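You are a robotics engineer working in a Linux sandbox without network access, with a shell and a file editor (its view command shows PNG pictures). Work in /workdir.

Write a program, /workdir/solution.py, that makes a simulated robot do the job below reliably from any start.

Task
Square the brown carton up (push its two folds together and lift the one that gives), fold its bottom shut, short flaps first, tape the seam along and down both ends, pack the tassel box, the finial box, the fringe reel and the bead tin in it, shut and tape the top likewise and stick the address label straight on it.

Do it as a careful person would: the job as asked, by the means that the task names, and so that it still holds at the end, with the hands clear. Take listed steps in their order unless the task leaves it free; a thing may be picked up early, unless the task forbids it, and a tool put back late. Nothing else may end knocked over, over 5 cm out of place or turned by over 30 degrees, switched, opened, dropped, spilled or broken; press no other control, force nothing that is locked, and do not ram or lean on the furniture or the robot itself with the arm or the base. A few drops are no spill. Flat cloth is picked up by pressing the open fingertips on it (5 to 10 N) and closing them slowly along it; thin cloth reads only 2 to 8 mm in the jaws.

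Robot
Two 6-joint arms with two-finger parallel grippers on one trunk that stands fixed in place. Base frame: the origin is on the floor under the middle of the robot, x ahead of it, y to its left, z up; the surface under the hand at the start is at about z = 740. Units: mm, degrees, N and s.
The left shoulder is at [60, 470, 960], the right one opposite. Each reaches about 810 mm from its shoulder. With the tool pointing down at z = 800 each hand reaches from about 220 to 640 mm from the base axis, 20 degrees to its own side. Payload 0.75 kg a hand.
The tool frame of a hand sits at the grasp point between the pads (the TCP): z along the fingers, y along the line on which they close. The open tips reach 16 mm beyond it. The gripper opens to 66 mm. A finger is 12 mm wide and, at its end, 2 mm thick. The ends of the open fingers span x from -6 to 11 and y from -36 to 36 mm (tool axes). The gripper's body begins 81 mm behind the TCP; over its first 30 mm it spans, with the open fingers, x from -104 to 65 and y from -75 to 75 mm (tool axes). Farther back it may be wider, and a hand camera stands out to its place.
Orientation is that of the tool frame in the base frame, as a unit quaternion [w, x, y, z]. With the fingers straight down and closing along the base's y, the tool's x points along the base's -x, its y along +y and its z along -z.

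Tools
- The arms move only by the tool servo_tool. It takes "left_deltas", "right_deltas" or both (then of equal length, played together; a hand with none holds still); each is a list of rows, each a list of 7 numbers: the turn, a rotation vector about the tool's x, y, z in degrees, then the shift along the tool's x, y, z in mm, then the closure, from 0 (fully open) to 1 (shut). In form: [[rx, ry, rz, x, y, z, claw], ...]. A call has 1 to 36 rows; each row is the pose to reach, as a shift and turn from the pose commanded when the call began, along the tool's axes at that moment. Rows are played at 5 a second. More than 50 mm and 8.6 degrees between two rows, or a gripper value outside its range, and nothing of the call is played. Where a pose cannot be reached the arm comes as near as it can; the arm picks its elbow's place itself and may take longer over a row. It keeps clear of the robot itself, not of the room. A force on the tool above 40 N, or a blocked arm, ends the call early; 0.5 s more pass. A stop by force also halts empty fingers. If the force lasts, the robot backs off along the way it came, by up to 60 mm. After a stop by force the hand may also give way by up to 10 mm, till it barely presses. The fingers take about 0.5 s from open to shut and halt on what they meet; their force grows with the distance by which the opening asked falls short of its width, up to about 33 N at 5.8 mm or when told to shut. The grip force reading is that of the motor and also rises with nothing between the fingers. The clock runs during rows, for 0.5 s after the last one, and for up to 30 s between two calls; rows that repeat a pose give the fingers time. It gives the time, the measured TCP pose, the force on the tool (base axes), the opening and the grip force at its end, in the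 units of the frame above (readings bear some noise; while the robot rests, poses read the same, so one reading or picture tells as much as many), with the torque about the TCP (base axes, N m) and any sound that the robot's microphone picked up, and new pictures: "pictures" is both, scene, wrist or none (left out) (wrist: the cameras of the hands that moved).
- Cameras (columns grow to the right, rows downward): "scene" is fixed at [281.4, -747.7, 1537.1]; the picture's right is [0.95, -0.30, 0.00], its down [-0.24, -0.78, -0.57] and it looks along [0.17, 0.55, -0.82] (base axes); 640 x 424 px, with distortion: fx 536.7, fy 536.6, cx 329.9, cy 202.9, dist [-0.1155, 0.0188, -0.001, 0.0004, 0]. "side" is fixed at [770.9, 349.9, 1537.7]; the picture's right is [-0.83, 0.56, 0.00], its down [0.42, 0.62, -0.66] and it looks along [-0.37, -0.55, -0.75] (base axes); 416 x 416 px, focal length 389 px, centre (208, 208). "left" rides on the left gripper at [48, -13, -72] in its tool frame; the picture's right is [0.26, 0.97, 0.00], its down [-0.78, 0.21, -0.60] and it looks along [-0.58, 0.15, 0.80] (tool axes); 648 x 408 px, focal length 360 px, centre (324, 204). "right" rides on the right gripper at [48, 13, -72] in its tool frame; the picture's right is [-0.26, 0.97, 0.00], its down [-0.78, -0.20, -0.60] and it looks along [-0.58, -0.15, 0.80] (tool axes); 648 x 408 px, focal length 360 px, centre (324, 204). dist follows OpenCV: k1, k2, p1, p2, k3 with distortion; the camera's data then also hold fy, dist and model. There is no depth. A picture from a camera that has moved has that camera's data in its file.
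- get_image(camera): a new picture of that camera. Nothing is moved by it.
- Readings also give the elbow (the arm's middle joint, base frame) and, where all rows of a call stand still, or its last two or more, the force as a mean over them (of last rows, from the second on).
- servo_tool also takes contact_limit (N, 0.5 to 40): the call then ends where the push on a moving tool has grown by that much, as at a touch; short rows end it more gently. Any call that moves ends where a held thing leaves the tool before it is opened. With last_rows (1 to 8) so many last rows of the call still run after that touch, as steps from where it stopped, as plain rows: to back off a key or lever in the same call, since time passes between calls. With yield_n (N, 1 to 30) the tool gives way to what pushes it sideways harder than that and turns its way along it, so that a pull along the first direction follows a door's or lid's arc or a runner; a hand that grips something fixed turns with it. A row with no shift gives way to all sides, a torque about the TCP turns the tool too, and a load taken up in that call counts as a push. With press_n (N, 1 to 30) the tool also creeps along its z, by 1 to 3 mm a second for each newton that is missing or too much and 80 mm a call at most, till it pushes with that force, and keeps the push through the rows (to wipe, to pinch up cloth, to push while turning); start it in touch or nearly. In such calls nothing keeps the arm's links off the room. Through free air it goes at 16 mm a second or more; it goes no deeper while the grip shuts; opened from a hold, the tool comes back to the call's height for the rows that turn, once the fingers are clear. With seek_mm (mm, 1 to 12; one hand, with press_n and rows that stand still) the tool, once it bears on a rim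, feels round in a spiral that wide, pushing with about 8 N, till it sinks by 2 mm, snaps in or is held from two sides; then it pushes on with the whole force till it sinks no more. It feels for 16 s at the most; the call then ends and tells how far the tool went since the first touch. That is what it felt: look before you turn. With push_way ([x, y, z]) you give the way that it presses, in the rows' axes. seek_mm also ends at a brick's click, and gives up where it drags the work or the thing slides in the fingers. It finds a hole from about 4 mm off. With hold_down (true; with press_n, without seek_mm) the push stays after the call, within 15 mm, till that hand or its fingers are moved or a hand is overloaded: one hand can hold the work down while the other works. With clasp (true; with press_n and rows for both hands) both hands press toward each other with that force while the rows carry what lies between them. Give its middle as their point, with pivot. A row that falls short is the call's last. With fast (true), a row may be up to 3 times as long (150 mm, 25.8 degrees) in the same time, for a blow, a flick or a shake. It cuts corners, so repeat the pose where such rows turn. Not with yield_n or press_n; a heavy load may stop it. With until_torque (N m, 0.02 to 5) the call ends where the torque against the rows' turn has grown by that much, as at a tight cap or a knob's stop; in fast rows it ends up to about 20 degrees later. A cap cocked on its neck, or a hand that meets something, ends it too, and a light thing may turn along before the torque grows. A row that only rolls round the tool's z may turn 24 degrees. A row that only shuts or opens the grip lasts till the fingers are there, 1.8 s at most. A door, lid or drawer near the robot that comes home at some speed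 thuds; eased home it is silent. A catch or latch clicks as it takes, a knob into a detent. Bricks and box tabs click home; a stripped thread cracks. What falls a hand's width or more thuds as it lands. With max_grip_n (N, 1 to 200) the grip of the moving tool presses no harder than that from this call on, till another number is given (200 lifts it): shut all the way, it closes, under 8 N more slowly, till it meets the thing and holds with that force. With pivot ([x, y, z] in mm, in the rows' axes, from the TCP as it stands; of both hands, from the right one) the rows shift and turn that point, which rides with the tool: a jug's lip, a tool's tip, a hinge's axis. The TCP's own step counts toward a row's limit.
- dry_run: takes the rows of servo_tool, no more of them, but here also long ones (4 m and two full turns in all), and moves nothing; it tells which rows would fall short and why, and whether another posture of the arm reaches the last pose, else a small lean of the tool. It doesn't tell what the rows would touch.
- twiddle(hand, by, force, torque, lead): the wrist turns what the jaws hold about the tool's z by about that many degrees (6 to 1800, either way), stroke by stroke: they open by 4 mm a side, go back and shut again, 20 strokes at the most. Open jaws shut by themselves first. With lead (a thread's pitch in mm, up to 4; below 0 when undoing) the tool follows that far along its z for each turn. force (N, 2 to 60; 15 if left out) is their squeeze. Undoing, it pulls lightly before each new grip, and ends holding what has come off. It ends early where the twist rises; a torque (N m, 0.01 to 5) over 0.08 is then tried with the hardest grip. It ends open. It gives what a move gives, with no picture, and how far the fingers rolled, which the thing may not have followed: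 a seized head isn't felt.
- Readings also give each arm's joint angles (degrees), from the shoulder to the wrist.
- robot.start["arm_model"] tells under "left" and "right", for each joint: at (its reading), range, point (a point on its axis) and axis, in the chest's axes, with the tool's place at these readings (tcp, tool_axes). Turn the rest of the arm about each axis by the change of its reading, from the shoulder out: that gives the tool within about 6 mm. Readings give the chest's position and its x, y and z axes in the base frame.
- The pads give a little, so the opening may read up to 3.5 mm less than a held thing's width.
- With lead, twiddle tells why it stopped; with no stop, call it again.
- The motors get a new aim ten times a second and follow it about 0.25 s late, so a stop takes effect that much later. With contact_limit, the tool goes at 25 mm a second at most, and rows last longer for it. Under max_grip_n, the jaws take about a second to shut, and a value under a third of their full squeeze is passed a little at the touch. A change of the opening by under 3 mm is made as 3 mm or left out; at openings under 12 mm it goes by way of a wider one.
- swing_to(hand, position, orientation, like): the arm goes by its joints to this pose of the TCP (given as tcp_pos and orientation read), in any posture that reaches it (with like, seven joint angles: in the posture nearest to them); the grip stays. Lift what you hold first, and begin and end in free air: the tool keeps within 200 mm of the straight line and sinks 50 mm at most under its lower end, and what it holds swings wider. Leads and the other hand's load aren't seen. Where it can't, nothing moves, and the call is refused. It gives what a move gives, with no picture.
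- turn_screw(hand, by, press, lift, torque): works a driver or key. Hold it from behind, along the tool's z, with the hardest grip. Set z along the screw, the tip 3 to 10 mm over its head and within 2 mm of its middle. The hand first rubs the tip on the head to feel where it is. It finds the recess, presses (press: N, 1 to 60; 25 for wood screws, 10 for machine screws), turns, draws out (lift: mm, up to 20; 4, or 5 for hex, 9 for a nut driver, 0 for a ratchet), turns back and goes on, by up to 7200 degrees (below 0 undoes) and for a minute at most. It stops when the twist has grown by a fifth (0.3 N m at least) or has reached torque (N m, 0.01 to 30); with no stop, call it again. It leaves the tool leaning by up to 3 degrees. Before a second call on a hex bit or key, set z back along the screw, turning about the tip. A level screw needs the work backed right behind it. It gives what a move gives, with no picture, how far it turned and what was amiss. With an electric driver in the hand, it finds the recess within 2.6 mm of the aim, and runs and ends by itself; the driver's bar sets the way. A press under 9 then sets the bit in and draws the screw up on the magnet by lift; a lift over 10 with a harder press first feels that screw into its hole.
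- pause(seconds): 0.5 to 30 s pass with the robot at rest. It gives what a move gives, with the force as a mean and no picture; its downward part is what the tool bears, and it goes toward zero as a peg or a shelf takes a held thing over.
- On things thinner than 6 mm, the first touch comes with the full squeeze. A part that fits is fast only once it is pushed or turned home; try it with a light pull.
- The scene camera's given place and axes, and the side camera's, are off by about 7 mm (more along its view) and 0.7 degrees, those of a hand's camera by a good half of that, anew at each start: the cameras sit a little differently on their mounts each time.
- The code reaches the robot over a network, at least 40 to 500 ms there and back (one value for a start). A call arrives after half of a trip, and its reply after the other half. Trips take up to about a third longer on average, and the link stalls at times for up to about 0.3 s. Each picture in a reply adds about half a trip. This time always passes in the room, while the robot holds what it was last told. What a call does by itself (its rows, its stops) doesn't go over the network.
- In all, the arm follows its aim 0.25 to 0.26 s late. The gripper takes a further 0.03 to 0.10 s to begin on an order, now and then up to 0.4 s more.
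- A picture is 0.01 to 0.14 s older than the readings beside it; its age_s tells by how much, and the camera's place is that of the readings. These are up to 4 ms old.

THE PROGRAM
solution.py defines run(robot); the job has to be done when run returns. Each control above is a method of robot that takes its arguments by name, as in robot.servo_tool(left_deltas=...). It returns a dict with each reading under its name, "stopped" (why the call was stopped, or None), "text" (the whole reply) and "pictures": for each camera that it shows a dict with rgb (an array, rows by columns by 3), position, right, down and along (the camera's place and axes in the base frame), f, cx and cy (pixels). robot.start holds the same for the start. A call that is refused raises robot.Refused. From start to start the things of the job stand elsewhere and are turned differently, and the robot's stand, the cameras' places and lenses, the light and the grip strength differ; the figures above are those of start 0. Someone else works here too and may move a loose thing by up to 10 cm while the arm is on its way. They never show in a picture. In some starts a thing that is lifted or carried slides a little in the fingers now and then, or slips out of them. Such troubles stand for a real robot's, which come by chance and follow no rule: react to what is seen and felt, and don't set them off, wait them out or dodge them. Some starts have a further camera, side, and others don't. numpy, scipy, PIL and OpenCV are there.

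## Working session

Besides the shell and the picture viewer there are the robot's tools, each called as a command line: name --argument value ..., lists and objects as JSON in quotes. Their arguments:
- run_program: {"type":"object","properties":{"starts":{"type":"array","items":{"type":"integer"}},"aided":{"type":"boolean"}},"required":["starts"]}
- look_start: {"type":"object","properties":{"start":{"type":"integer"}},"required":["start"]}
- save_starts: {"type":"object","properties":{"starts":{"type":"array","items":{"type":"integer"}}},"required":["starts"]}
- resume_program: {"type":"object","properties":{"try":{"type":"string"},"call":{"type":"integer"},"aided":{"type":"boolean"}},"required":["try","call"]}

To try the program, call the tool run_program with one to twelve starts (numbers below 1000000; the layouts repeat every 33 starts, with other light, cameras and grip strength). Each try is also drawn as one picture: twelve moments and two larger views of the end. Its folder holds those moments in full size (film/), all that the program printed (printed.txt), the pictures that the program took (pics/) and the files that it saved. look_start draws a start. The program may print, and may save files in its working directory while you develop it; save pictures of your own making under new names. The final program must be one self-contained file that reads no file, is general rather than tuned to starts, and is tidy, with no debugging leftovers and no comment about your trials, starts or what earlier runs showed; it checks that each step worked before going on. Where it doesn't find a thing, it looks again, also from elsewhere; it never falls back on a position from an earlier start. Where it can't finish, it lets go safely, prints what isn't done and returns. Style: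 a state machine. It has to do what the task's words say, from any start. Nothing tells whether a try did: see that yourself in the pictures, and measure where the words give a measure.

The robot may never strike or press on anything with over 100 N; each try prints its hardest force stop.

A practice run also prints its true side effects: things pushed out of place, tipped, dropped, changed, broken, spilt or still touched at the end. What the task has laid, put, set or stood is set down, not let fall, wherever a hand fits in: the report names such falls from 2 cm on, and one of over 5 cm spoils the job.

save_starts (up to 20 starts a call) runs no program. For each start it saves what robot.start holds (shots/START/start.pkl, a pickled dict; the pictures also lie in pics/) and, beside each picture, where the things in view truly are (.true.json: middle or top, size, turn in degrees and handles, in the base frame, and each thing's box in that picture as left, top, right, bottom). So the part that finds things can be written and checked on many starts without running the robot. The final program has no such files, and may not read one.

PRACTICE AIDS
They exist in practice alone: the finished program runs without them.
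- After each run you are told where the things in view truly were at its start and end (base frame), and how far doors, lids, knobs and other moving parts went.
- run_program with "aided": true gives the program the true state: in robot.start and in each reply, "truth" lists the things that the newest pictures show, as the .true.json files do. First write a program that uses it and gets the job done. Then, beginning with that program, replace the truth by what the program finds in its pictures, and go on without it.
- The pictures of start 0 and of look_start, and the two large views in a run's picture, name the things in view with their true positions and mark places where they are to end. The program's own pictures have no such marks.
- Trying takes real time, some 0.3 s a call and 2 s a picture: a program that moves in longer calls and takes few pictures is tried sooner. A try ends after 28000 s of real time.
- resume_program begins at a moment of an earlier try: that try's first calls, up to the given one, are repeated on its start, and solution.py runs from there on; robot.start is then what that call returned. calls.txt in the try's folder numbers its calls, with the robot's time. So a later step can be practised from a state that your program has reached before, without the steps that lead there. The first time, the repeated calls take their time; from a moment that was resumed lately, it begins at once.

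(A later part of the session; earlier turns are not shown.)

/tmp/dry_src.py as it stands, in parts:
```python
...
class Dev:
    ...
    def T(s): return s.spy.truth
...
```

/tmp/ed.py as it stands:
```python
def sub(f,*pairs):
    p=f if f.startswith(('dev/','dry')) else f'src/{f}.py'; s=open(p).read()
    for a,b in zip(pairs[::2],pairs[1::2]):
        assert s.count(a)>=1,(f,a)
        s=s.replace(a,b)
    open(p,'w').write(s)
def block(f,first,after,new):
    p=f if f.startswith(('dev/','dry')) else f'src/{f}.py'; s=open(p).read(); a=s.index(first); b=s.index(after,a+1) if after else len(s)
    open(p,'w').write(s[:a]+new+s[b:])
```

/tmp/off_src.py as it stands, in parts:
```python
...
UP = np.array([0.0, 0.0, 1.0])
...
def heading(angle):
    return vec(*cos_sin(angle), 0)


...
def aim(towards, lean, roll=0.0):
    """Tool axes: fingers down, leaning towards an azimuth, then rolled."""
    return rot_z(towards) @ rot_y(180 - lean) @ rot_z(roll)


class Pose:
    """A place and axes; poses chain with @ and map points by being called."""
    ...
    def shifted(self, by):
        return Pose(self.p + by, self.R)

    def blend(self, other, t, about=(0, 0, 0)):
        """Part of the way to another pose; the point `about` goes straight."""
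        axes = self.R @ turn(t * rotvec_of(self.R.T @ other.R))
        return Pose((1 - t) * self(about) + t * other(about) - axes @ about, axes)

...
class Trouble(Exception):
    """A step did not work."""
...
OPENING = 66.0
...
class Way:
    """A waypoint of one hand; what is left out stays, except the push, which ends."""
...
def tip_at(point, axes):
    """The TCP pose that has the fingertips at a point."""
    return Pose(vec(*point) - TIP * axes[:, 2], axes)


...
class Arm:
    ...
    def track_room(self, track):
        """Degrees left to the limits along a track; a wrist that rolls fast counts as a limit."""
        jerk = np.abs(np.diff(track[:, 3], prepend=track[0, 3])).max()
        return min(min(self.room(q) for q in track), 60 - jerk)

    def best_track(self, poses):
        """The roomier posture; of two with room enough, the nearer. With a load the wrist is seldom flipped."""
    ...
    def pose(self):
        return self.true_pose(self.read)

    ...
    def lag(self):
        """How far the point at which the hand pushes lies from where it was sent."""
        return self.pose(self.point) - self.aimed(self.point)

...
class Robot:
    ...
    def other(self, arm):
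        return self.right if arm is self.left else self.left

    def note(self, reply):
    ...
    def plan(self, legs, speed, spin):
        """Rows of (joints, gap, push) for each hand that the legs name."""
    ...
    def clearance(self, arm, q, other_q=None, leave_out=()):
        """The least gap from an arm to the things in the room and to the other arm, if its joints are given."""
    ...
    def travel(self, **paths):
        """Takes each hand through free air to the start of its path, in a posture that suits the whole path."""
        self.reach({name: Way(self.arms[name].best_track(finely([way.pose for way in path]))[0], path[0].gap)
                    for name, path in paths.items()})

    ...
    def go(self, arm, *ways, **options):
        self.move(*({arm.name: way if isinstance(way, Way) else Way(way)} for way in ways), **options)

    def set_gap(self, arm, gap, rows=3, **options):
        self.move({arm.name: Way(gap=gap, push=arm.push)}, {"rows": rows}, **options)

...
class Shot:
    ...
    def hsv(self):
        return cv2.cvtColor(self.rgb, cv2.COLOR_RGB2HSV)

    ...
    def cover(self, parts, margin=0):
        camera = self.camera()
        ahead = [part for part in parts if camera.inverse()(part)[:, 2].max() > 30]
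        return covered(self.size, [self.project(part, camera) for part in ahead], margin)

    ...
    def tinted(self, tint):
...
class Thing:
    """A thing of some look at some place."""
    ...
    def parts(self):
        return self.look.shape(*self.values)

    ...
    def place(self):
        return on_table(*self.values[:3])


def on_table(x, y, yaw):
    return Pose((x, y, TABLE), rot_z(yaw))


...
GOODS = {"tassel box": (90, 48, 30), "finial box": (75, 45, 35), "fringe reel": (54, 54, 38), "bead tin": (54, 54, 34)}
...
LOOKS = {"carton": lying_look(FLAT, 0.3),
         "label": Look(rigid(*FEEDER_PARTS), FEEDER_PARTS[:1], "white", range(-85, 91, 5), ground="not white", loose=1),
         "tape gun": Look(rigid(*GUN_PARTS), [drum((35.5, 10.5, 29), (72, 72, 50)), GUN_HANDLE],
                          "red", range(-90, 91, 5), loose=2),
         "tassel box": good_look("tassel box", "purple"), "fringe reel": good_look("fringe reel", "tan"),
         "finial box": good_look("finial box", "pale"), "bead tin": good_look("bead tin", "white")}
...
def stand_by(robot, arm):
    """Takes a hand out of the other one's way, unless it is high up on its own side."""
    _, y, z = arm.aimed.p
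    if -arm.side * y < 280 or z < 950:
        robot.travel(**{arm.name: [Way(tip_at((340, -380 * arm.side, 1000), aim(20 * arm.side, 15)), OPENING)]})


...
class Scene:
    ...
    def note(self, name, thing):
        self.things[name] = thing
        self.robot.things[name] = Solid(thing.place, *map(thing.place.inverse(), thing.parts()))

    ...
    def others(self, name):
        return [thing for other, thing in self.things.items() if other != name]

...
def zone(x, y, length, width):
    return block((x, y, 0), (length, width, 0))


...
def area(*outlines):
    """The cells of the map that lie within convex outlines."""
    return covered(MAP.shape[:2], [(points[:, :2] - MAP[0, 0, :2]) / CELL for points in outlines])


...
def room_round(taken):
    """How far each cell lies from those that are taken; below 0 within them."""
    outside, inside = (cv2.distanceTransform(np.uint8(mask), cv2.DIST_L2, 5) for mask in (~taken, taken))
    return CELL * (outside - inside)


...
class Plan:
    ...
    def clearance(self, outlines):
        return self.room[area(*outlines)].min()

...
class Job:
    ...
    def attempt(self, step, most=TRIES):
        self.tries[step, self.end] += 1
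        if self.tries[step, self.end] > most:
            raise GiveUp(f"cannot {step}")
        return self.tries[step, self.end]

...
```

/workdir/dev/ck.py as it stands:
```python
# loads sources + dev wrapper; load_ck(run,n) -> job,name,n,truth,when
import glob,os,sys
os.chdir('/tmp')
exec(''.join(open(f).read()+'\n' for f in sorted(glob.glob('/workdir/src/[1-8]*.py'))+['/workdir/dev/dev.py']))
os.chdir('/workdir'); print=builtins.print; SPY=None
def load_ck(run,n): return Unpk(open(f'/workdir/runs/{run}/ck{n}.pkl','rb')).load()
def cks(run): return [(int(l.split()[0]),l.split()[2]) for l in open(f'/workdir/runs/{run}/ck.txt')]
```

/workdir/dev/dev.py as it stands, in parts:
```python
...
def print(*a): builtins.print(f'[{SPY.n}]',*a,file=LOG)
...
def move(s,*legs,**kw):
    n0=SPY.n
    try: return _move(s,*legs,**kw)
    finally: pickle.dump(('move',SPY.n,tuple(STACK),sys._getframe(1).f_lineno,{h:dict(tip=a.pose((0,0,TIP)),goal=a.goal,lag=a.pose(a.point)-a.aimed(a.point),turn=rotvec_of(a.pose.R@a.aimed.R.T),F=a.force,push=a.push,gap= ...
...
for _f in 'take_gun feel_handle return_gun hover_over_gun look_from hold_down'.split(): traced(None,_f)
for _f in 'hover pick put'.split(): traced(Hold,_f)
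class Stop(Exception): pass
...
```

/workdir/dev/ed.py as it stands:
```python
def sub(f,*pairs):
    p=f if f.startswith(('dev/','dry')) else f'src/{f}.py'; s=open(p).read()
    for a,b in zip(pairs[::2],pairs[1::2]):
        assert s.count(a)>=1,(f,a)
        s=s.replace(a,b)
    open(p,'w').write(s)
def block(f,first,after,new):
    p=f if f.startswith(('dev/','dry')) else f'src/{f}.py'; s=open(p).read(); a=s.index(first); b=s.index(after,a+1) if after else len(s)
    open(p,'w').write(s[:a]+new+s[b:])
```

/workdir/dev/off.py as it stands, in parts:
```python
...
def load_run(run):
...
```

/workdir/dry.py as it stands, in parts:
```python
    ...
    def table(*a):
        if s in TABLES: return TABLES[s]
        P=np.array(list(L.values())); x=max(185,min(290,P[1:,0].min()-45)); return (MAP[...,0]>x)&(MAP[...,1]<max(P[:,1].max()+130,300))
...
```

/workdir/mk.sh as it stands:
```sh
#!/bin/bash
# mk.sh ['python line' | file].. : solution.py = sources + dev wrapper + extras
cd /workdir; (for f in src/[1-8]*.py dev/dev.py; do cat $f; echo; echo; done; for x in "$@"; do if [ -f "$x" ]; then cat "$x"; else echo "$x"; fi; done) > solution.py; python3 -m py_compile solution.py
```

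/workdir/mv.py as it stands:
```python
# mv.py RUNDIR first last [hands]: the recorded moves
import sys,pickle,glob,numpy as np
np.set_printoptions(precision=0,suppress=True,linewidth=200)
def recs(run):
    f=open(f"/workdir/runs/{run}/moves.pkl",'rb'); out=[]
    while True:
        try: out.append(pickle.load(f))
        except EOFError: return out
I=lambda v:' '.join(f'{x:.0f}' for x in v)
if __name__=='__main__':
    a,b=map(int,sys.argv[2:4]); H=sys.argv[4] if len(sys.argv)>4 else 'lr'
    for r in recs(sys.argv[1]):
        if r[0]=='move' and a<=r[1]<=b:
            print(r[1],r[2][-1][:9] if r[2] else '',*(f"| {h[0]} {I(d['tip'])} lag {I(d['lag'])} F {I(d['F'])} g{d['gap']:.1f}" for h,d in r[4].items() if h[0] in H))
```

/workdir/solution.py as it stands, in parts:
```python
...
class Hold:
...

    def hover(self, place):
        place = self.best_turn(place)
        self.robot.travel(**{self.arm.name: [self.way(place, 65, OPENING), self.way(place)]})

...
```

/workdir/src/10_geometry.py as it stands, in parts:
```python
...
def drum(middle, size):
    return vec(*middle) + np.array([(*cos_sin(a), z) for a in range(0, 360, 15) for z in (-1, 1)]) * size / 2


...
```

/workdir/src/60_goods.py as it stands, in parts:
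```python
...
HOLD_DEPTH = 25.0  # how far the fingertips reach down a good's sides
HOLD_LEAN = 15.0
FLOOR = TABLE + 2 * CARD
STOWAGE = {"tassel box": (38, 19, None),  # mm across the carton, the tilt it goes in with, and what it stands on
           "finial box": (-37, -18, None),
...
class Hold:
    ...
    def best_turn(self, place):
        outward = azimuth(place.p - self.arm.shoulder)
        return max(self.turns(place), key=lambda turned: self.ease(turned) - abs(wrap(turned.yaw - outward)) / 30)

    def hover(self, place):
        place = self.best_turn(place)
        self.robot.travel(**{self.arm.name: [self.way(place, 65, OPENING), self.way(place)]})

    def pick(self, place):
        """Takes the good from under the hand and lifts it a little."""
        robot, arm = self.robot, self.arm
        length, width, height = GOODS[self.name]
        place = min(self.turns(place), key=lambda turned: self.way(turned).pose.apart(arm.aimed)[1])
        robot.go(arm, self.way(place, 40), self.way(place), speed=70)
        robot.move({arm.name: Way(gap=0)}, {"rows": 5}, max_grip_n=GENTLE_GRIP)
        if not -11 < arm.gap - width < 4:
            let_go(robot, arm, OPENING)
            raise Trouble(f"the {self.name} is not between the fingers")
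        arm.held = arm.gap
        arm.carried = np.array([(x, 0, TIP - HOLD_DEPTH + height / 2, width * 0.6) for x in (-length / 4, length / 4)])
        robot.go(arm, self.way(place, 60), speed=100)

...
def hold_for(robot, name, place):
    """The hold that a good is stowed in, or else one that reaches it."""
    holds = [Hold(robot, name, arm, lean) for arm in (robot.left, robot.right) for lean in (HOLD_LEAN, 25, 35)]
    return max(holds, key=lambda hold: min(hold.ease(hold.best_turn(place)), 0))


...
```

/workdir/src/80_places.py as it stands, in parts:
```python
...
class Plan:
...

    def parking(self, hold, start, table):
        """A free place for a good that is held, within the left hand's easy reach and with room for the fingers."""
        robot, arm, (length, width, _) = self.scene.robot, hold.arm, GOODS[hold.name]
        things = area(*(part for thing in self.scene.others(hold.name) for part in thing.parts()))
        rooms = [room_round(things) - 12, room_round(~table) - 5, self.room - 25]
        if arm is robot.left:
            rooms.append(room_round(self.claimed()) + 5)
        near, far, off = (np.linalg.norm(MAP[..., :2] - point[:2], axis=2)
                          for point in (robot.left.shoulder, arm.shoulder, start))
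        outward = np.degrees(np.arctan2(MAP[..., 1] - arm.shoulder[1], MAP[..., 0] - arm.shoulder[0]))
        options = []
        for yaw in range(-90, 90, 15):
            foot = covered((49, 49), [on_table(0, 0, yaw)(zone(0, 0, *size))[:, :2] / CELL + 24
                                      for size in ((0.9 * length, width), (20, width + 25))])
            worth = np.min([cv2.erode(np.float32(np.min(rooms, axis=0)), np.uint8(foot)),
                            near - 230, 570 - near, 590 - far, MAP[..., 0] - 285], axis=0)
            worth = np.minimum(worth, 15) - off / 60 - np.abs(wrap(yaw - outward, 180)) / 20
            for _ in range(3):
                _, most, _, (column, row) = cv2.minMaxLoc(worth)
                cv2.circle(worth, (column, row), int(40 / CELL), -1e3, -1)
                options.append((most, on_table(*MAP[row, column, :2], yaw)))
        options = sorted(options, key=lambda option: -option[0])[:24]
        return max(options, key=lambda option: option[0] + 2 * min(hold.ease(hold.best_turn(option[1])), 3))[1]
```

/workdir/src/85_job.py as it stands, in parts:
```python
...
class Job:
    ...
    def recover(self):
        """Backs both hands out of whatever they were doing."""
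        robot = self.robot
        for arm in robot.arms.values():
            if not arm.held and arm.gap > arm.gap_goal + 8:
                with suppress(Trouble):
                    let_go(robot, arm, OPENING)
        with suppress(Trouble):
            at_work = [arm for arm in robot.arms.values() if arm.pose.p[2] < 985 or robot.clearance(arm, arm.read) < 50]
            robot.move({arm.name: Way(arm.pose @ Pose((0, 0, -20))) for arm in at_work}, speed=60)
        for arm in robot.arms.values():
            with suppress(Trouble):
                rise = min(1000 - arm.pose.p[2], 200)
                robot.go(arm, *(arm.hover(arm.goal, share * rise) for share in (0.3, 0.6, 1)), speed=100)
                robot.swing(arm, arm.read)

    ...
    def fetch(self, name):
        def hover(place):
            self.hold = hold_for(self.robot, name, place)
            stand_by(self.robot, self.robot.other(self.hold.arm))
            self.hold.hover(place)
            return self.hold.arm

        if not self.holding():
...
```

```bash
cd /workdir && cat > /tmp/e.py <<'EOF'
exec(open('dev/ed.py').read())
sub('85_job','''        with suppress(Trouble):
            at_work = [arm for arm in robot.arms.values() if arm.pose.p[2] < 985 or robot.clearance(arm, arm.read) < 50]
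            robot.move({arm.name: Way(arm.pose @ Pose((0, 0, -20))) for arm in at_work}, speed=60)
''','''        back = {name: Way(arm.pose @ Pose((0, 0, -20))) for name, arm in robot.arms.items()
                if arm.pose.p[2] < 985 or robot.clearance(arm, arm.read) < 50}
        if back:
            with suppress(Trouble):
                robot.move(back, speed=60)
''','''            self.hold = hold_for(self.robot, name, place)
            stand_by(self.robot, self.robot.other(self.hold.arm))
            self.hold.hover(place)
            return self.hold.arm
''','''            hold = self.hold = hold_for(self.robot, name, place)
            stand_by(self.robot, self.robot.other(hold.arm))
            if hold.ease(hold.best_turn(place)) > CRAMPED:
                hold.hover(place)
                return hold.arm
            self.attempt(f"slide the {name} clear")
            clear = self.plan.way_out(hold, place, self.table)
            hold.slide(place, clear)
            self.scene.note(name, Thing(LOOKS[name], *clear.p[:2], clear.yaw))
            return hover(clear)
''')
sub('60_goods','''HOLD_LEAN = 15.0
''','''HOLD_LEAN = 15.0
CRAMPED = -4.0  # the ease under which a good cannot be taken where it lies
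''','''        robot.go(arm, self.way(place, 40), self.way(place), speed=70)
''','''        robot.move({arm.name: self.way(place, 40)}, {arm.name: self.way(place, 12)}, {"rows": 1}, speed=70)
        if arm.lag[2] > 8:
            robot.go(arm, self.way(place, 65), speed=100)
            raise Trouble(f"a fingertip has met something on its way down to the {self.name}")
        robot.go(arm, self.way(place), speed=70)
''','''    def pick(self, place):
''','''    def slide(self, start, end):
        """Presses the fingertips on the good and draws it over the table."""
        def way(place, axes, above=0.0, push=0.0):
            return Way(tip_at(place((0, 0, GOODS[self.name][2] + above)), axes), push=-push * UP)

        def ease(axes):
            track = arm.best_track([way(place, axes).pose for place in (start, end)])
            free = min(robot.clearance(arm, q, leave_out=(self.name, "table")) for q in track)
            return min(arm.track_room(track) - 5, np.abs(track[:, 4]).min() - 5, free, 10) - axes[2, 2] * 10

        robot, arm = self.robot, self.arm
        robot.set_gap(arm, 14)
        axes = max((aim(towards, lean, 180 * (lean > HOLD_LEAN))  # so the rubber edge of the tips is the lower one
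                    for towards in range(0, 360, 20) for lean in (12, 25, 35)), key=ease)
        robot.travel(**{arm.name: [way(start, axes, 90), way(start, axes), way(end, axes)]})
        robot.go(arm, way(start, axes, 3), way(start, axes, 0, 7), way(end, axes, 0, 7), way(end, axes, 6), speed=50)
        robot.go(arm, way(end, axes, 90), Way(gap=OPENING), speed=100)

    def pick(self, place):
''')
sub('80_places','''    def parking(self, hold, start, table):
''','''    def way_out(self, hold, start, table):
        """The place to which a good is slid that cannot be taken where it lies."""
        def worth(end):
            free = [room[area(start.blend(end, share)(foot))].min() for share in (0, 0.3, 1)]
            across = abs((end.p - start.p) @ start.R[:, 1])
            return min(hold.ease(hold.best_turn(end)), 10) + min(free[1] - free[0], 5) + min(free[2], 15) - across / 10

        things = area(*(part for thing in self.scene.others(hold.name) for part in thing.parts()))
        room, foot = room_round(things | ~table), zone(0, 0, *GOODS[hold.name][:2])
        return max((start.shifted(55 * heading(way)) for way in range(0, 360, 20)), key=worth)

    def parking(self, hold, start, table):
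''')
sub('dev/dev.py',"'hover pick put'","'hover pick put slide'")
EOF
python3 /tmp/e.py; sed -i 's/free, 10) - axes\[2, 2\] \* 10/free, 10) - 10 * axes[2, 2]/' src/60_goods.py; python3 dev/wrap.py; awk 'length>120' src/*.py; cat > /tmp/b.py <<'EOF'
exec(open('/workdir/dev/ck.py').read())
np.set_printoptions(precision=1,suppress=True,linewidth=200)
import time
job,*_=load_ck('089_start140',195); r=job.robot; name='tassel box'; place=job.scene[name].place
t=time.time(); h=hold_for(r,name,place); print(h.arm.name,h.lean,h.ease(h.best_turn(place))); end=job.plan.way_out(h,place,job.table); print(place.p,end.p,h.ease(h.best_turn(end)),time.time()-t)
r.set_gap=lambda a,g:setattr(a,'gap_goal',g)
def tr(**p):
    a=h.arm; T=a.best_track([w.pose for w in p[a.name]]); print(T,[r.clearance(a,q,leave_out=(name,'table')) for q in T],p[a.name][0].pose.R)
r.travel=tr; r.go=lambda *a,**k:0
h.slide(place,end); print(time.time()-t)
EOF
python3 /tmp/b.py
```

```text
left 35 -11.691693805899469
[528.2 110.4 740. ] [476.5  91.6 740. ] 0.0700073084028503 0.05631113052368164
[[ 30.2  32.8  85.5  33.7  35.2 132.8]
 [ 30.2  42.6  87.3  46.   25.7 118.7]
 [ 35.7  38.2  96.7  51.   19.3 117.4]] [np.float64(43.13308700614019), np.float64(12.376481173131431), np.float64(20.91088547571873)] [[ 0.4 -0.9  0.3]
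 [-0.7 -0.5 -0.5]
 [ 0.6  0.  -0.8]]
0.10111784934997559
```

```bash
cd /workdir && cat > /tmp/e.py <<'EOF'
exec(open('dev/ed.py').read())
sub('60_goods','''    def hover(self, place):
''','''    def best_ease(self, place):
        return self.ease(self.best_turn(place))

    def hover(self, place):
''','hold.ease(hold.best_turn(place))','hold.best_ease(place)')
sub('85_job','hold.ease(hold.best_turn(place))','hold.best_ease(place)','self.plan.way_out(hold, place, self.table)','self.plan.way_out(name, place, self.table)')
sub('80_places','hold.ease(hold.best_turn(option[1]))','hold.best_ease(option[1])')
block('80_places','    def way_out','    def parking','''    def way_out(self, name, start, table):
        """The place to which a good is slid that cannot be taken where it lies; sideways it might tip."""
        def worth(end):
            free = [room[area(start.blend(end, share)(foot))].min() for share in (0, 0.3, 1)]
            ease = hold_for(self.scene.robot, name, end).best_ease(end)
            sideways = abs((end.p - start.p) @ start.R[:, 1])
            return 2 * min(ease, 8) + min(free[1] - free[0], 5) + min(free[2], 10) - sideways / 5

        things = area(*(part for thing in self.scene.others(name) for part in thing.parts()))
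        room, foot = room_round(things | ~table), zone(0, 0, *GOODS[name][:2])
        return max((start.shifted(55 * heading(way)) for way in range(0, 360, 20)), key=worth)

''')
EOF
python3 /tmp/e.py; python3 dev/wrap.py; awk 'length>120' src/*.py; sed -i 's/way_out(h,/way_out(name,/; s/h.ease(h.best_turn(end))/hold_for(r,name,end).best_ease(end)/' /tmp/b.py; python3 /tmp/b.py; echo "089_start140 182" > dev/resume.txt; ./mk.sh "CFG['peek']=False" "CFG['stop']='fold_short'"
```

```text
left 35 -11.691693805899469
[528.2 110.4 740. ] [486.1 145.8 740. ] 15 0.2454979419708252
[[  42.    39.2   69.9  -16.9   55.8 -124.8]
 [  42.    47.4   73.1  -20.8   45.3 -118.9]
 [  42.4   38.5   91.1  -26.    37.4 -111.8]] [np.float64(15.501061588686234), np.float64(14.168067730397759), np.float64(27.07606256455916)] [[ 0.9  0.   0.4]
 [ 0.  -1.   0. ]
 [ 0.4  0.  -0.9]]
0.29022932052612305
```

resume_program --try "089_start140" --call 182

```text
start 140: the program ran to its end; ended at 556 s after 64 calls; force stops 1, the hardest at 40 N; side effects: none; picture: runs/090_start140/film.png
truly, at the start (base frame, mm): brown carton middle [492.0, -162.0, 742.0], turned -101.0 degrees; tassel box middle [447.0, 123.0, 755.0], turned -85.0 degrees; brown carton inside top [448.0, -154.0, 828.0], turned -101.0 degrees; finial box middle [339.0, 137.0, 757.0], turned 140.0 degrees; fringe reel middle [474.0, 19.0, 759.0], turned -69.0 degrees; bead tin middle [457.0, 229.0, 757.0], turned 92.0 degrees; address label middle [590.0, 80.0, 815.0], turned -90.0 degrees; brown carton front bottom flap middle [400.0, -144.0, 742.0], turned to 0.0 degrees (shut 90.0, open 0.0); brown carton back bottom flap middle [367.0, -311.0, 752.0], turned to 0.0 degrees (shut 90.0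, open 0.0); brown carton left bottom flap middle [411.0, -111.0, 749.0], turned to 0.0 degrees (shut 90.0, open 0.0); brown carton right bottom flap middle [364.0, -346.0, 745.0], turned to -0.0 degrees (shut 90.0, open 0.0); brown carton left wall middle [499.0, -128.0, 749.0], turned to 2.0 degrees (shut 90.0, open 0.0); brown carton back wall middle [459.0, -329.0, 752.0], turned to 178.0 degrees (shut 90.0, open 0.0); brown carton right wall middle [453.0, -364.0, 745.0], turned to 2.0 degrees (shut 90.0, open 0.0); brown carton front top flap middle [584.0, -180.0, 742.0], turned to 0.0 degrees (shut 90.0, open 0.0); brown carton left top flap middle [587.0, -145.0, 749.0], turned to 0.0 degrees (shut 90.0, open 0.0)
truly, at the end (base frame, mm): brown carton middle [426.0, -25.0, 792.0], turned -57.0 degrees; tassel box middle [388.0, -51.0, 762.0], turned -58.0 degrees; brown carton inside top [354.0, -72.0, 748.0], turned -57.0 degrees; finial box middle [322.0, -91.0, 763.0], turned 124.0 degrees; fringe reel middle [393.0, -46.0, 796.0], turned -67.0 degrees; bead tin middle [322.0, -91.0, 798.0], turned 65.0 degrees; address label middle [598.0, 75.0, 815.0], turned -88.0 degrees; brown carton back top flap middle [278.0, -114.0, 886.0], turned to 0.7 degrees (shut 90.0, open 0.0); brown carton front top flap middle [426.0, -25.0, 886.0], turned to 0.5 degrees (shut 90.0, open 0.0); brown carton left top flap middle [285.0, 32.0, 882.0], turned to -0.0 degrees (shut 90.0, open 0.0); brown carton right top flap middle [419.0, -172.0, 882.0], turned to -0.0 degrees (shut 90.0, open 0.0); brown carton back wall middle [278.0, -115.0, 792.0], turned to 87.9 degrees (shut 90.0, open 0.0); brown carton left wall middle [285.0, 32.0, 792.0], turned to 92.1 degrees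 (shut 90.0, open 0.0); brown carton right wall middle [419.0, -172.0, 792.0], turned to 92.1 degrees (shut 90.0, open 0.0); brown carton back bottom flap middle [314.0, -91.0, 742.0], turned to 90.2 degrees (shut 90.0, open 0.0); brown carton left bottom flap middle [307.0, -5.0, 746.0], turned to 89.9 degrees (shut 90.0, open 0.0)
truly, parts that move: brown carton front bottom flap turns from 90 (shut) to 0 (open) degrees: 0 at the start, 0 to 90.3 on the way, 90.2 at the end; brown carton back bottom flap turns from 90 (shut) to 0 (open) degrees: 0 at the start, 0 to 90.3 on the way, 90.2 at the end; brown carton left bottom flap turns from 90 (shut) to 0 (open) degrees: 0 at the start, 0 to 167.4 on the way, 89.9 at the end; brown carton right bottom flap turns from 90 (shut) to 0 (open) degrees: -0 at the start, -0 to 159.2 on the way, 89.9 at the end; brown carton left wall turns from 90 (shut) to 0 (open) degrees: 2 at the start, 2 to 135 on the way, 92.1 at the end; brown carton back wall turns from 90 (shut) to 0 (open) degrees: 178 at the start, 45 to 178 on the way, 87.9 at the end; brown carton right wall turns from 90 (shut) to 0 (open) degrees: 2 at the start, 2 to 135 on the way, 92.1 at the end; brown carton front top flap turns from 90 (shut) to 0 (open) degrees: 0 at the start, 0 to 5 on the way, 0.5 at the end
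```

```bash
cd /workdir && grep -v "'heard" runs/090_start140/log.txt | cut -c1-120 | head -24; python3 mv.py 090_start140 187 200 l | cut -c1-200; grep -c . runs/090_start140/calls.txt
```

```text
[182] resumed 089_start140 182
[182] == pack top t=423
[187]    see carton [356.5 -69.5 123.   92.1   1.8   0.    2.    0.7] off None cpu0.1 ? None
[193]    see tassel box [487.9 144.3  96.4] off None cpu0.0 
[195]    see tassel box [487.9 144.3  96.2] off None cpu0.0 
[204] == pack top t=480
[207]    see carton [356.6 -69.4 123.   92.    0.7   0.    1.4   0.7] off None cpu0.1 ? None
[209]    see finial box [351.6 201.7 -45.5] off None cpu0.0 
[218] == pack top t=505
[221]    see carton [357.7 -68.9 123.2  92.4   1.3   0.    0.    0.8] off None cpu0.1 ? None
[223]    see fringe reel [549.3 226.9 -30. ] off None cpu0.0 
[232] == pack top t=531
[235]    see carton [358.  -68.8 123.1  92.2   2.4   0.    1.    0.6] off None cpu0.1 ? None
[237]    see bead tin [463.7 229.5  -0. ] off None cpu0.0 
[246] == pack top t=556
[246] == fold_short top t=556
[246] STOPPED
188 slide | l 332 213 1083 lag 1 1 2 F -2 0 -5 g13.9
189 slide | l 529 110 861 lag 0 -1 1 F -11 9 1 g13.9
190 slide | l 487 147 771 lag -0 0 -5 F 8 -7 -7 g13.9
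191 slide | l 487 146 855 lag -0 -0 -5 F 0 -0 -5 g65.7
192 hover | l 488 147 812 lag 1 1 2 F -10 6 2 g65.7
194 hover | l 490 145 811 lag 2 1 1 F -8 6 2 g65.7
196 pick | l 488 145 757 lag 0 1 -0 F -1 1 4 g65.7
197 pick | l 488 145 747 lag -0 0 2 F 1 -0 4 g65.7
198 pick | l 487 146 745 lag -1 1 -0 F 2 -0 4 g46.9
199 pick | l 489 145 802 lag 1 1 -3 F 1 -0 -6 g46.9
200 stow | l 386 -52 967 lag -1 -2 1 F -1 0 2 g46.9
246
```

```bash
cd /workdir; cp -r src /tmp/src_090; grep -n "GOODS\[\|good_way\|LOOKS\[\|\.packed\|hold_for" src/*.py dry.py | cut -c1-150; grep -n "def drum" -A8 src/10_geometry.py; cat > /tmp/a.py <<'EOF'
exec(open('/workdir/dev/off.py').read())
np.set_printoptions(precision=2)
rng=np.random.default_rng(0)
for run in sorted(p.split('/')[-1] for g in ('089_*','087_*') for p in glob.glob('/workdir/runs/'+g)):
    S,sees=load_run(run)
    for see in [s for s in sees if s[2]=='bead tin' and len(s[3])==1][:1]:
        sh=S[see[3][0]]; p=on_table(*see[5][:3]); side=sh.cover([p(drum((0,0,14),(50,50,24)))])&~sh.cover([p(drum((0,0,33),(58,58,6)))],2)&sh.free
        if side.sum()>30: print(run,side.sum(),np.percentile(sh.hsv[side],[10,50,90],axis=0).T.ravel(),np.percentile(sh.hsv[sh.tinted('table')],[50,97],axis=0).T.ravel())
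EOF
python3 /tmp/a.py
```

```text
src/35_things.py:67:    length, width, height = size = GOODS[name]
src/38_survey.py:69:    spotted = {name: spot(shots[:4], LOOKS[name], count=1)[0]
src/38_survey.py:91:        thing = locate([shot for shot in shots if shot.camera().R[2, 2] < -0.75], [LOOKS[name]], list(seen.values()))
src/39_scene.py:24:        thing = locate(shots, looks or [LOOKS[name]], self.others(name), expected)
src/60_goods.py:14:def good_way(name, place, above=0.0, gap=None, lean=HOLD_LEAN):
src/60_goods.py:15:    return Way(place @ tip_at((0, 0, GOODS[name][2] - HOLD_DEPTH + above), aim(0, lean)), gap=gap)
src/60_goods.py:26:        return good_way(self.name, place, above, gap, self.lean)
src/60_goods.py:30:        length, width, _ = GOODS[self.name]
src/60_goods.py:54:            return Way(tip_at(place((0, 0, GOODS[self.name][2] + above)), axes), push=-push * UP)
src/60_goods.py:72:        length, width, height = GOODS[self.name]
src/60_goods.py:105:def hold_for(robot, name, place):
src/60_goods.py:124:        return good_way(name, place.shifted(above * UP), lean=HOLD_LEAN + above * 0.07)
src/60_goods.py:128:    level = (GOODS[under][2] if under else 0) + GOODS[name][1] / 2 * cos_sin(abs(tilt))[1]
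src/80_places.py:113:            ease = hold_for(self.scene.robot, name, end).best_ease(end)
src/80_places.py:118:        room, foot = room_round(things | ~table), zone(0, 0, *GOODS[name][:2])
src/80_places.py:123:        robot, arm, (length, width, _) = self.scene.robot, hold.arm, GOODS[hold.name]
src/85_job.py:21:        self.packed, self.gun_out = [], False
src/85_job.py:139:            hold = self.hold = hold_for(self.robot, name, place)
src/85_job.py:147:            self.scene.note(name, Thing(LOOKS[name], *clear.p[:2], clear.yaw))
src/85_job.py:157:        name, look = self.hold.name, LOOKS[self.hold.name]
src/85_job.py:175:        self.scene.note(hold.name, Thing(LOOKS[hold.name], *place.p[:2], place.yaw))
src/85_job.py:177:            self.scene.confirm([name for name in GOODS if name not in self.packed])
src/85_job.py:377:            if name not in self.packed:
src/85_job.py:391:                self.packed.append(name)
dry.py:22:    g['calibrate']=lambda *a:{n:Thing(LOOKS[n],*v) for n,v in L.items()}
dry.py:32:            if fn=='pick': d.grip=GOODS[nm][1]
128:def drum(middle, size):
129-    return vec(*middle) + np.array([(*cos_sin(a), z) for a in range(0, 360, 15) for z in (-1, 1)]) * size / 2
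130-
131-
132-class Solid:
133-    """Blocks along a pose's axes, one round each of the parts (sets of points in that pose's frame)."""
134-
135-    def __init__(self, pose, *parts):
136-        low, high = np.array([(part.min(0), part.max(0)) for part in parts]).swapaxes(0, 1)
087_start128 36 [201.86 204.75 206.84   0.51   0.55   0.61   0.42   0.46   0.48] [184.04 199.78   0.25   0.35   0.46   0.6 ]
087_start129 69 [204.6  205.38 206.24   0.54   0.56   0.59   0.47   0.5    0.54] [184.63 199.69   0.25   0.35   0.55   0.64]
087_start130 1187 [195.56 200.39 203.49   0.45   0.52   0.58   0.3    0.35   0.43] [183.16 199.14   0.24   0.33   0.59   0.72]
089_start138 136 [202.86 205.17 207.16   0.51   0.6    0.65   0.46   0.53   0.56] [185.4  200.06   0.27   0.34   0.53   0.62]
089_start139 53 [202.98 203.54 204.72   0.55   0.57   0.61   0.44   0.46   0.5 ] [180.54 200.67   0.22   0.34   0.48   0.61]
089_start146 2120 [206.47 208.47 209.97   0.57   0.66   0.7    0.35   0.41   0.5 ] [190.83 200.4    0.29   0.37   0.54   0.62]
```

```bash
cd /workdir && wc -l src/*.py && cat src/60_goods.py
```

```text
   158 src/10_geometry.py
   417 src/20_arms.py
   311 src/30_seeing.py
    84 src/35_things.py
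    95 src/38_survey.py
    70 src/39_scene.py
   270 src/40_carton.py
   189 src/50_tape.py
   144 src/60_goods.py
    79 src/70_label.py
   143 src/80_places.py
   436 src/85_job.py
  2396 total
# ---------------------------------------------------------------- the goods

GENTLE_GRIP, FULL_GRIP = 12, 200
HOLD_DEPTH = 25.0  # how far the fingertips reach down a good's sides
HOLD_LEAN = 15.0
CRAMPED = -4.0  # the ease under which a good cannot be taken where it lies
FLOOR = TABLE + 2 * CARD
STOWAGE = {"tassel box": (38, 19, None),  # mm across the carton, the tilt it goes in with, and what it stands on
           "finial box": (-37, -18, None),
           "fringe reel": (45, 23, "tassel box"),
           "bead tin": (-38, -18, "finial box")}


def good_way(name, place, above=0.0, gap=None, lean=HOLD_LEAN):
    return Way(place @ tip_at((0, 0, GOODS[name][2] - HOLD_DEPTH + above), aim(0, lean)), gap=gap)


class Hold:
    """A good in one hand's fingers, which lean along it."""

    def __init__(self, robot, name, arm, lean):
        self.robot, self.name, self.arm, self.lean = robot, name, arm, lean
        self.tries = 0  # at setting it down

    def way(self, place, above=0.0, gap=None):
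        return good_way(self.name, place, above, gap, self.lean)

    def turns(self, place):
        """The good's place, turned in each way in which the hand can take it."""
        length, width, _ = GOODS[self.name]
        return [place @ Pose((0, 0, 0), rot_z(angle)) for angle in range(0, 360, 180 if length > width else 15)]

    def ease(self, place):
        """Over 0 if the joints have room and the hand is clear of the neighbours."""
        arm = self.arm
        track = max(arm.postures([self.way(place, above).pose for above in (0, 65)]), key=lambda track: track[0][4])
        free = self.robot.clearance(arm, track[0], leave_out=(self.name, "table"))
        return min(arm.track_room(track) - 5, np.abs(track[:, 4]).min() - 5, free, 15)

    def best_turn(self, place):
        outward = azimuth(place.p - self.arm.shoulder)
        return max(self.turns(place), key=lambda turned: self.ease(turned) - abs(wrap(turned.yaw - outward)) / 30)

    def best_ease(self, place):
        return self.ease(self.best_turn(place))

    def hover(self, place):
        place = self.best_turn(place)
        self.robot.travel(**{self.arm.name: [self.way(place, 65, OPENING), self.way(place)]})

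    def slide(self, start, end):
        """Presses the fingertips on the good and draws it over the table."""
        def way(place, axes, above=0.0, push=0.0):
            return Way(tip_at(place((0, 0, GOODS[self.name][2] + above)), axes), push=-push * UP)

        def ease(axes):
            track = arm.best_track([way(place, axes).pose for place in (start, end)])
            free = min(robot.clearance(arm, q, leave_out=(self.name, "table")) for q in track)
            return min(arm.track_room(track) - 5, np.abs(track[:, 4]).min() - 5, free, 10) - 10 * axes[2, 2]

        robot, arm = self.robot, self.arm
        robot.set_gap(arm, 14)
        axes = max((aim(towards, lean, 180 * (lean > HOLD_LEAN))  # so the rubber edge of the tips is the lower one
                    for towards in range(0, 360, 20) for lean in (12, 25, 35)), key=ease)
        robot.travel(**{arm.name: [way(start, axes, 90), way(start, axes), way(end, axes)]})
        robot.go(arm, way(start, axes, 3), way(start, axes, 0, 7), way(end, axes, 0, 7), way(end, axes, 6), speed=50)
        robot.go(arm, way(end, axes, 90), Way(gap=OPENING), speed=100)

    def pick(self, place):
        """Takes the good from under the hand and lifts it a little."""
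        robot, arm = self.robot, self.arm
        length, width, height = GOODS[self.name]
        place = min(self.turns(place), key=lambda turned: self.way(turned).pose.apart(arm.aimed)[1])
        robot.move({arm.name: self.way(place, 40)}, {arm.name: self.way(place, 12)}, {"rows": 1}, speed=70)
        if arm.lag[2] > 8:
            robot.go(arm, self.way(place, 65), speed=100)
            raise Trouble(f"a fingertip has met something on its way down to the {self.name}")
        robot.go(arm, self.way(place), speed=70)
        robot.move({arm.name: Way(gap=0)}, {"rows": 5}, max_grip_n=GENTLE_GRIP)
        if not -11 < arm.gap - width < 4:
            let_go(robot, arm, OPENING)
            raise Trouble(f"the {self.name} is not between the fingers")
        arm.held = arm.gap
        arm.carried = np.array([(x, 0, TIP - HOLD_DEPTH + height / 2, width * 0.6) for x in (-length / 4, length / 4)])
        robot.go(arm, self.way(place, 60), speed=100)

    def put(self, place):
        """Sets the good down, unless something is felt in the way."""
        robot, arm, place = self.robot, self.arm, self.best_turn(place)
        robot.travel(**{arm.name: [self.way(place, 55), self.way(place)]})
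        robot.move({arm.name: self.way(place, 16)}, {"rows": 1}, speed=60)
        free = arm.lag[2] < 9
        if free:
            robot.go(arm, self.way(place, -2), speed=30)
            let_go(robot, arm, OPENING)
        robot.go(arm, self.way(place, 65), speed=100)
        if not free:
            raise Trouble(f"something lies where the {self.name} is to go")

    @property
    def fit_to_stow(self):
        return self.arm is self.robot.left and self.lean == HOLD_LEAN


def hold_for(robot, name, place):
    """The hold that a good is stowed in, or else one that reaches it."""
    holds = [Hold(robot, name, arm, lean) for arm in (robot.left, robot.right) for lean in (HOLD_LEAN, 25, 35)]
    return max(holds, key=lambda hold: min(hold.best_ease(place), 0))


def let_go(robot, arm, gap):
    arm.empty()
    arm.gap_goal = arm.gap
    robot.move({arm.name: Way(gap=gap)}, {"rows": 3}, max_grip_n=FULL_GRIP)


def stow(robot, name, stance, inward):
    """Sets the good that is held into the carton.

    A box on either side and a round good on each box leave the short flaps room to be bent down inside.
    The hand is nearly as wide as the carton, so it keeps to the middle and tilts the good to its side.
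    """
    def way(above):
        return good_way(name, place.shifted(above * UP), lean=HOLD_LEAN + above * 0.07)

    arm, (across, tilt, under) = robot.left, STOWAGE[name]
    floor = Pose((*stance[:2], FLOOR), rot_z(stance[3] + 180))
    level = (GOODS[under][2] if under else 0) + GOODS[name][1] / 2 * cos_sin(abs(tilt))[1]
    place = floor @ Pose((0, across - np.sign(across) * inward, level), rot_x(tilt))
    column = [way(above) for above in np.linspace(215 - level, 12, 5)]
    try:
        robot.travel(left=column)
        robot.go(arm, *column[1:], speed=90)
        if arm.lag[2] < 8:
            robot.go(arm, way(-2), speed=30)
            let_go(robot, arm, arm.gap + 14)
    except Slip:
        if (np.abs(floor.inverse()(arm.pose.p)[:2]) > (80, 55)).any():
            raise
        let_go(robot, arm, 40)
        column = [way for way in column if way.pose.p[2] > arm.pose.p[2] - 5]
    robot.go(arm, *column[::-1], speed=120)
    if arm.held:
        raise Trouble(f"something keeps the {name} from going down into the carton")
```

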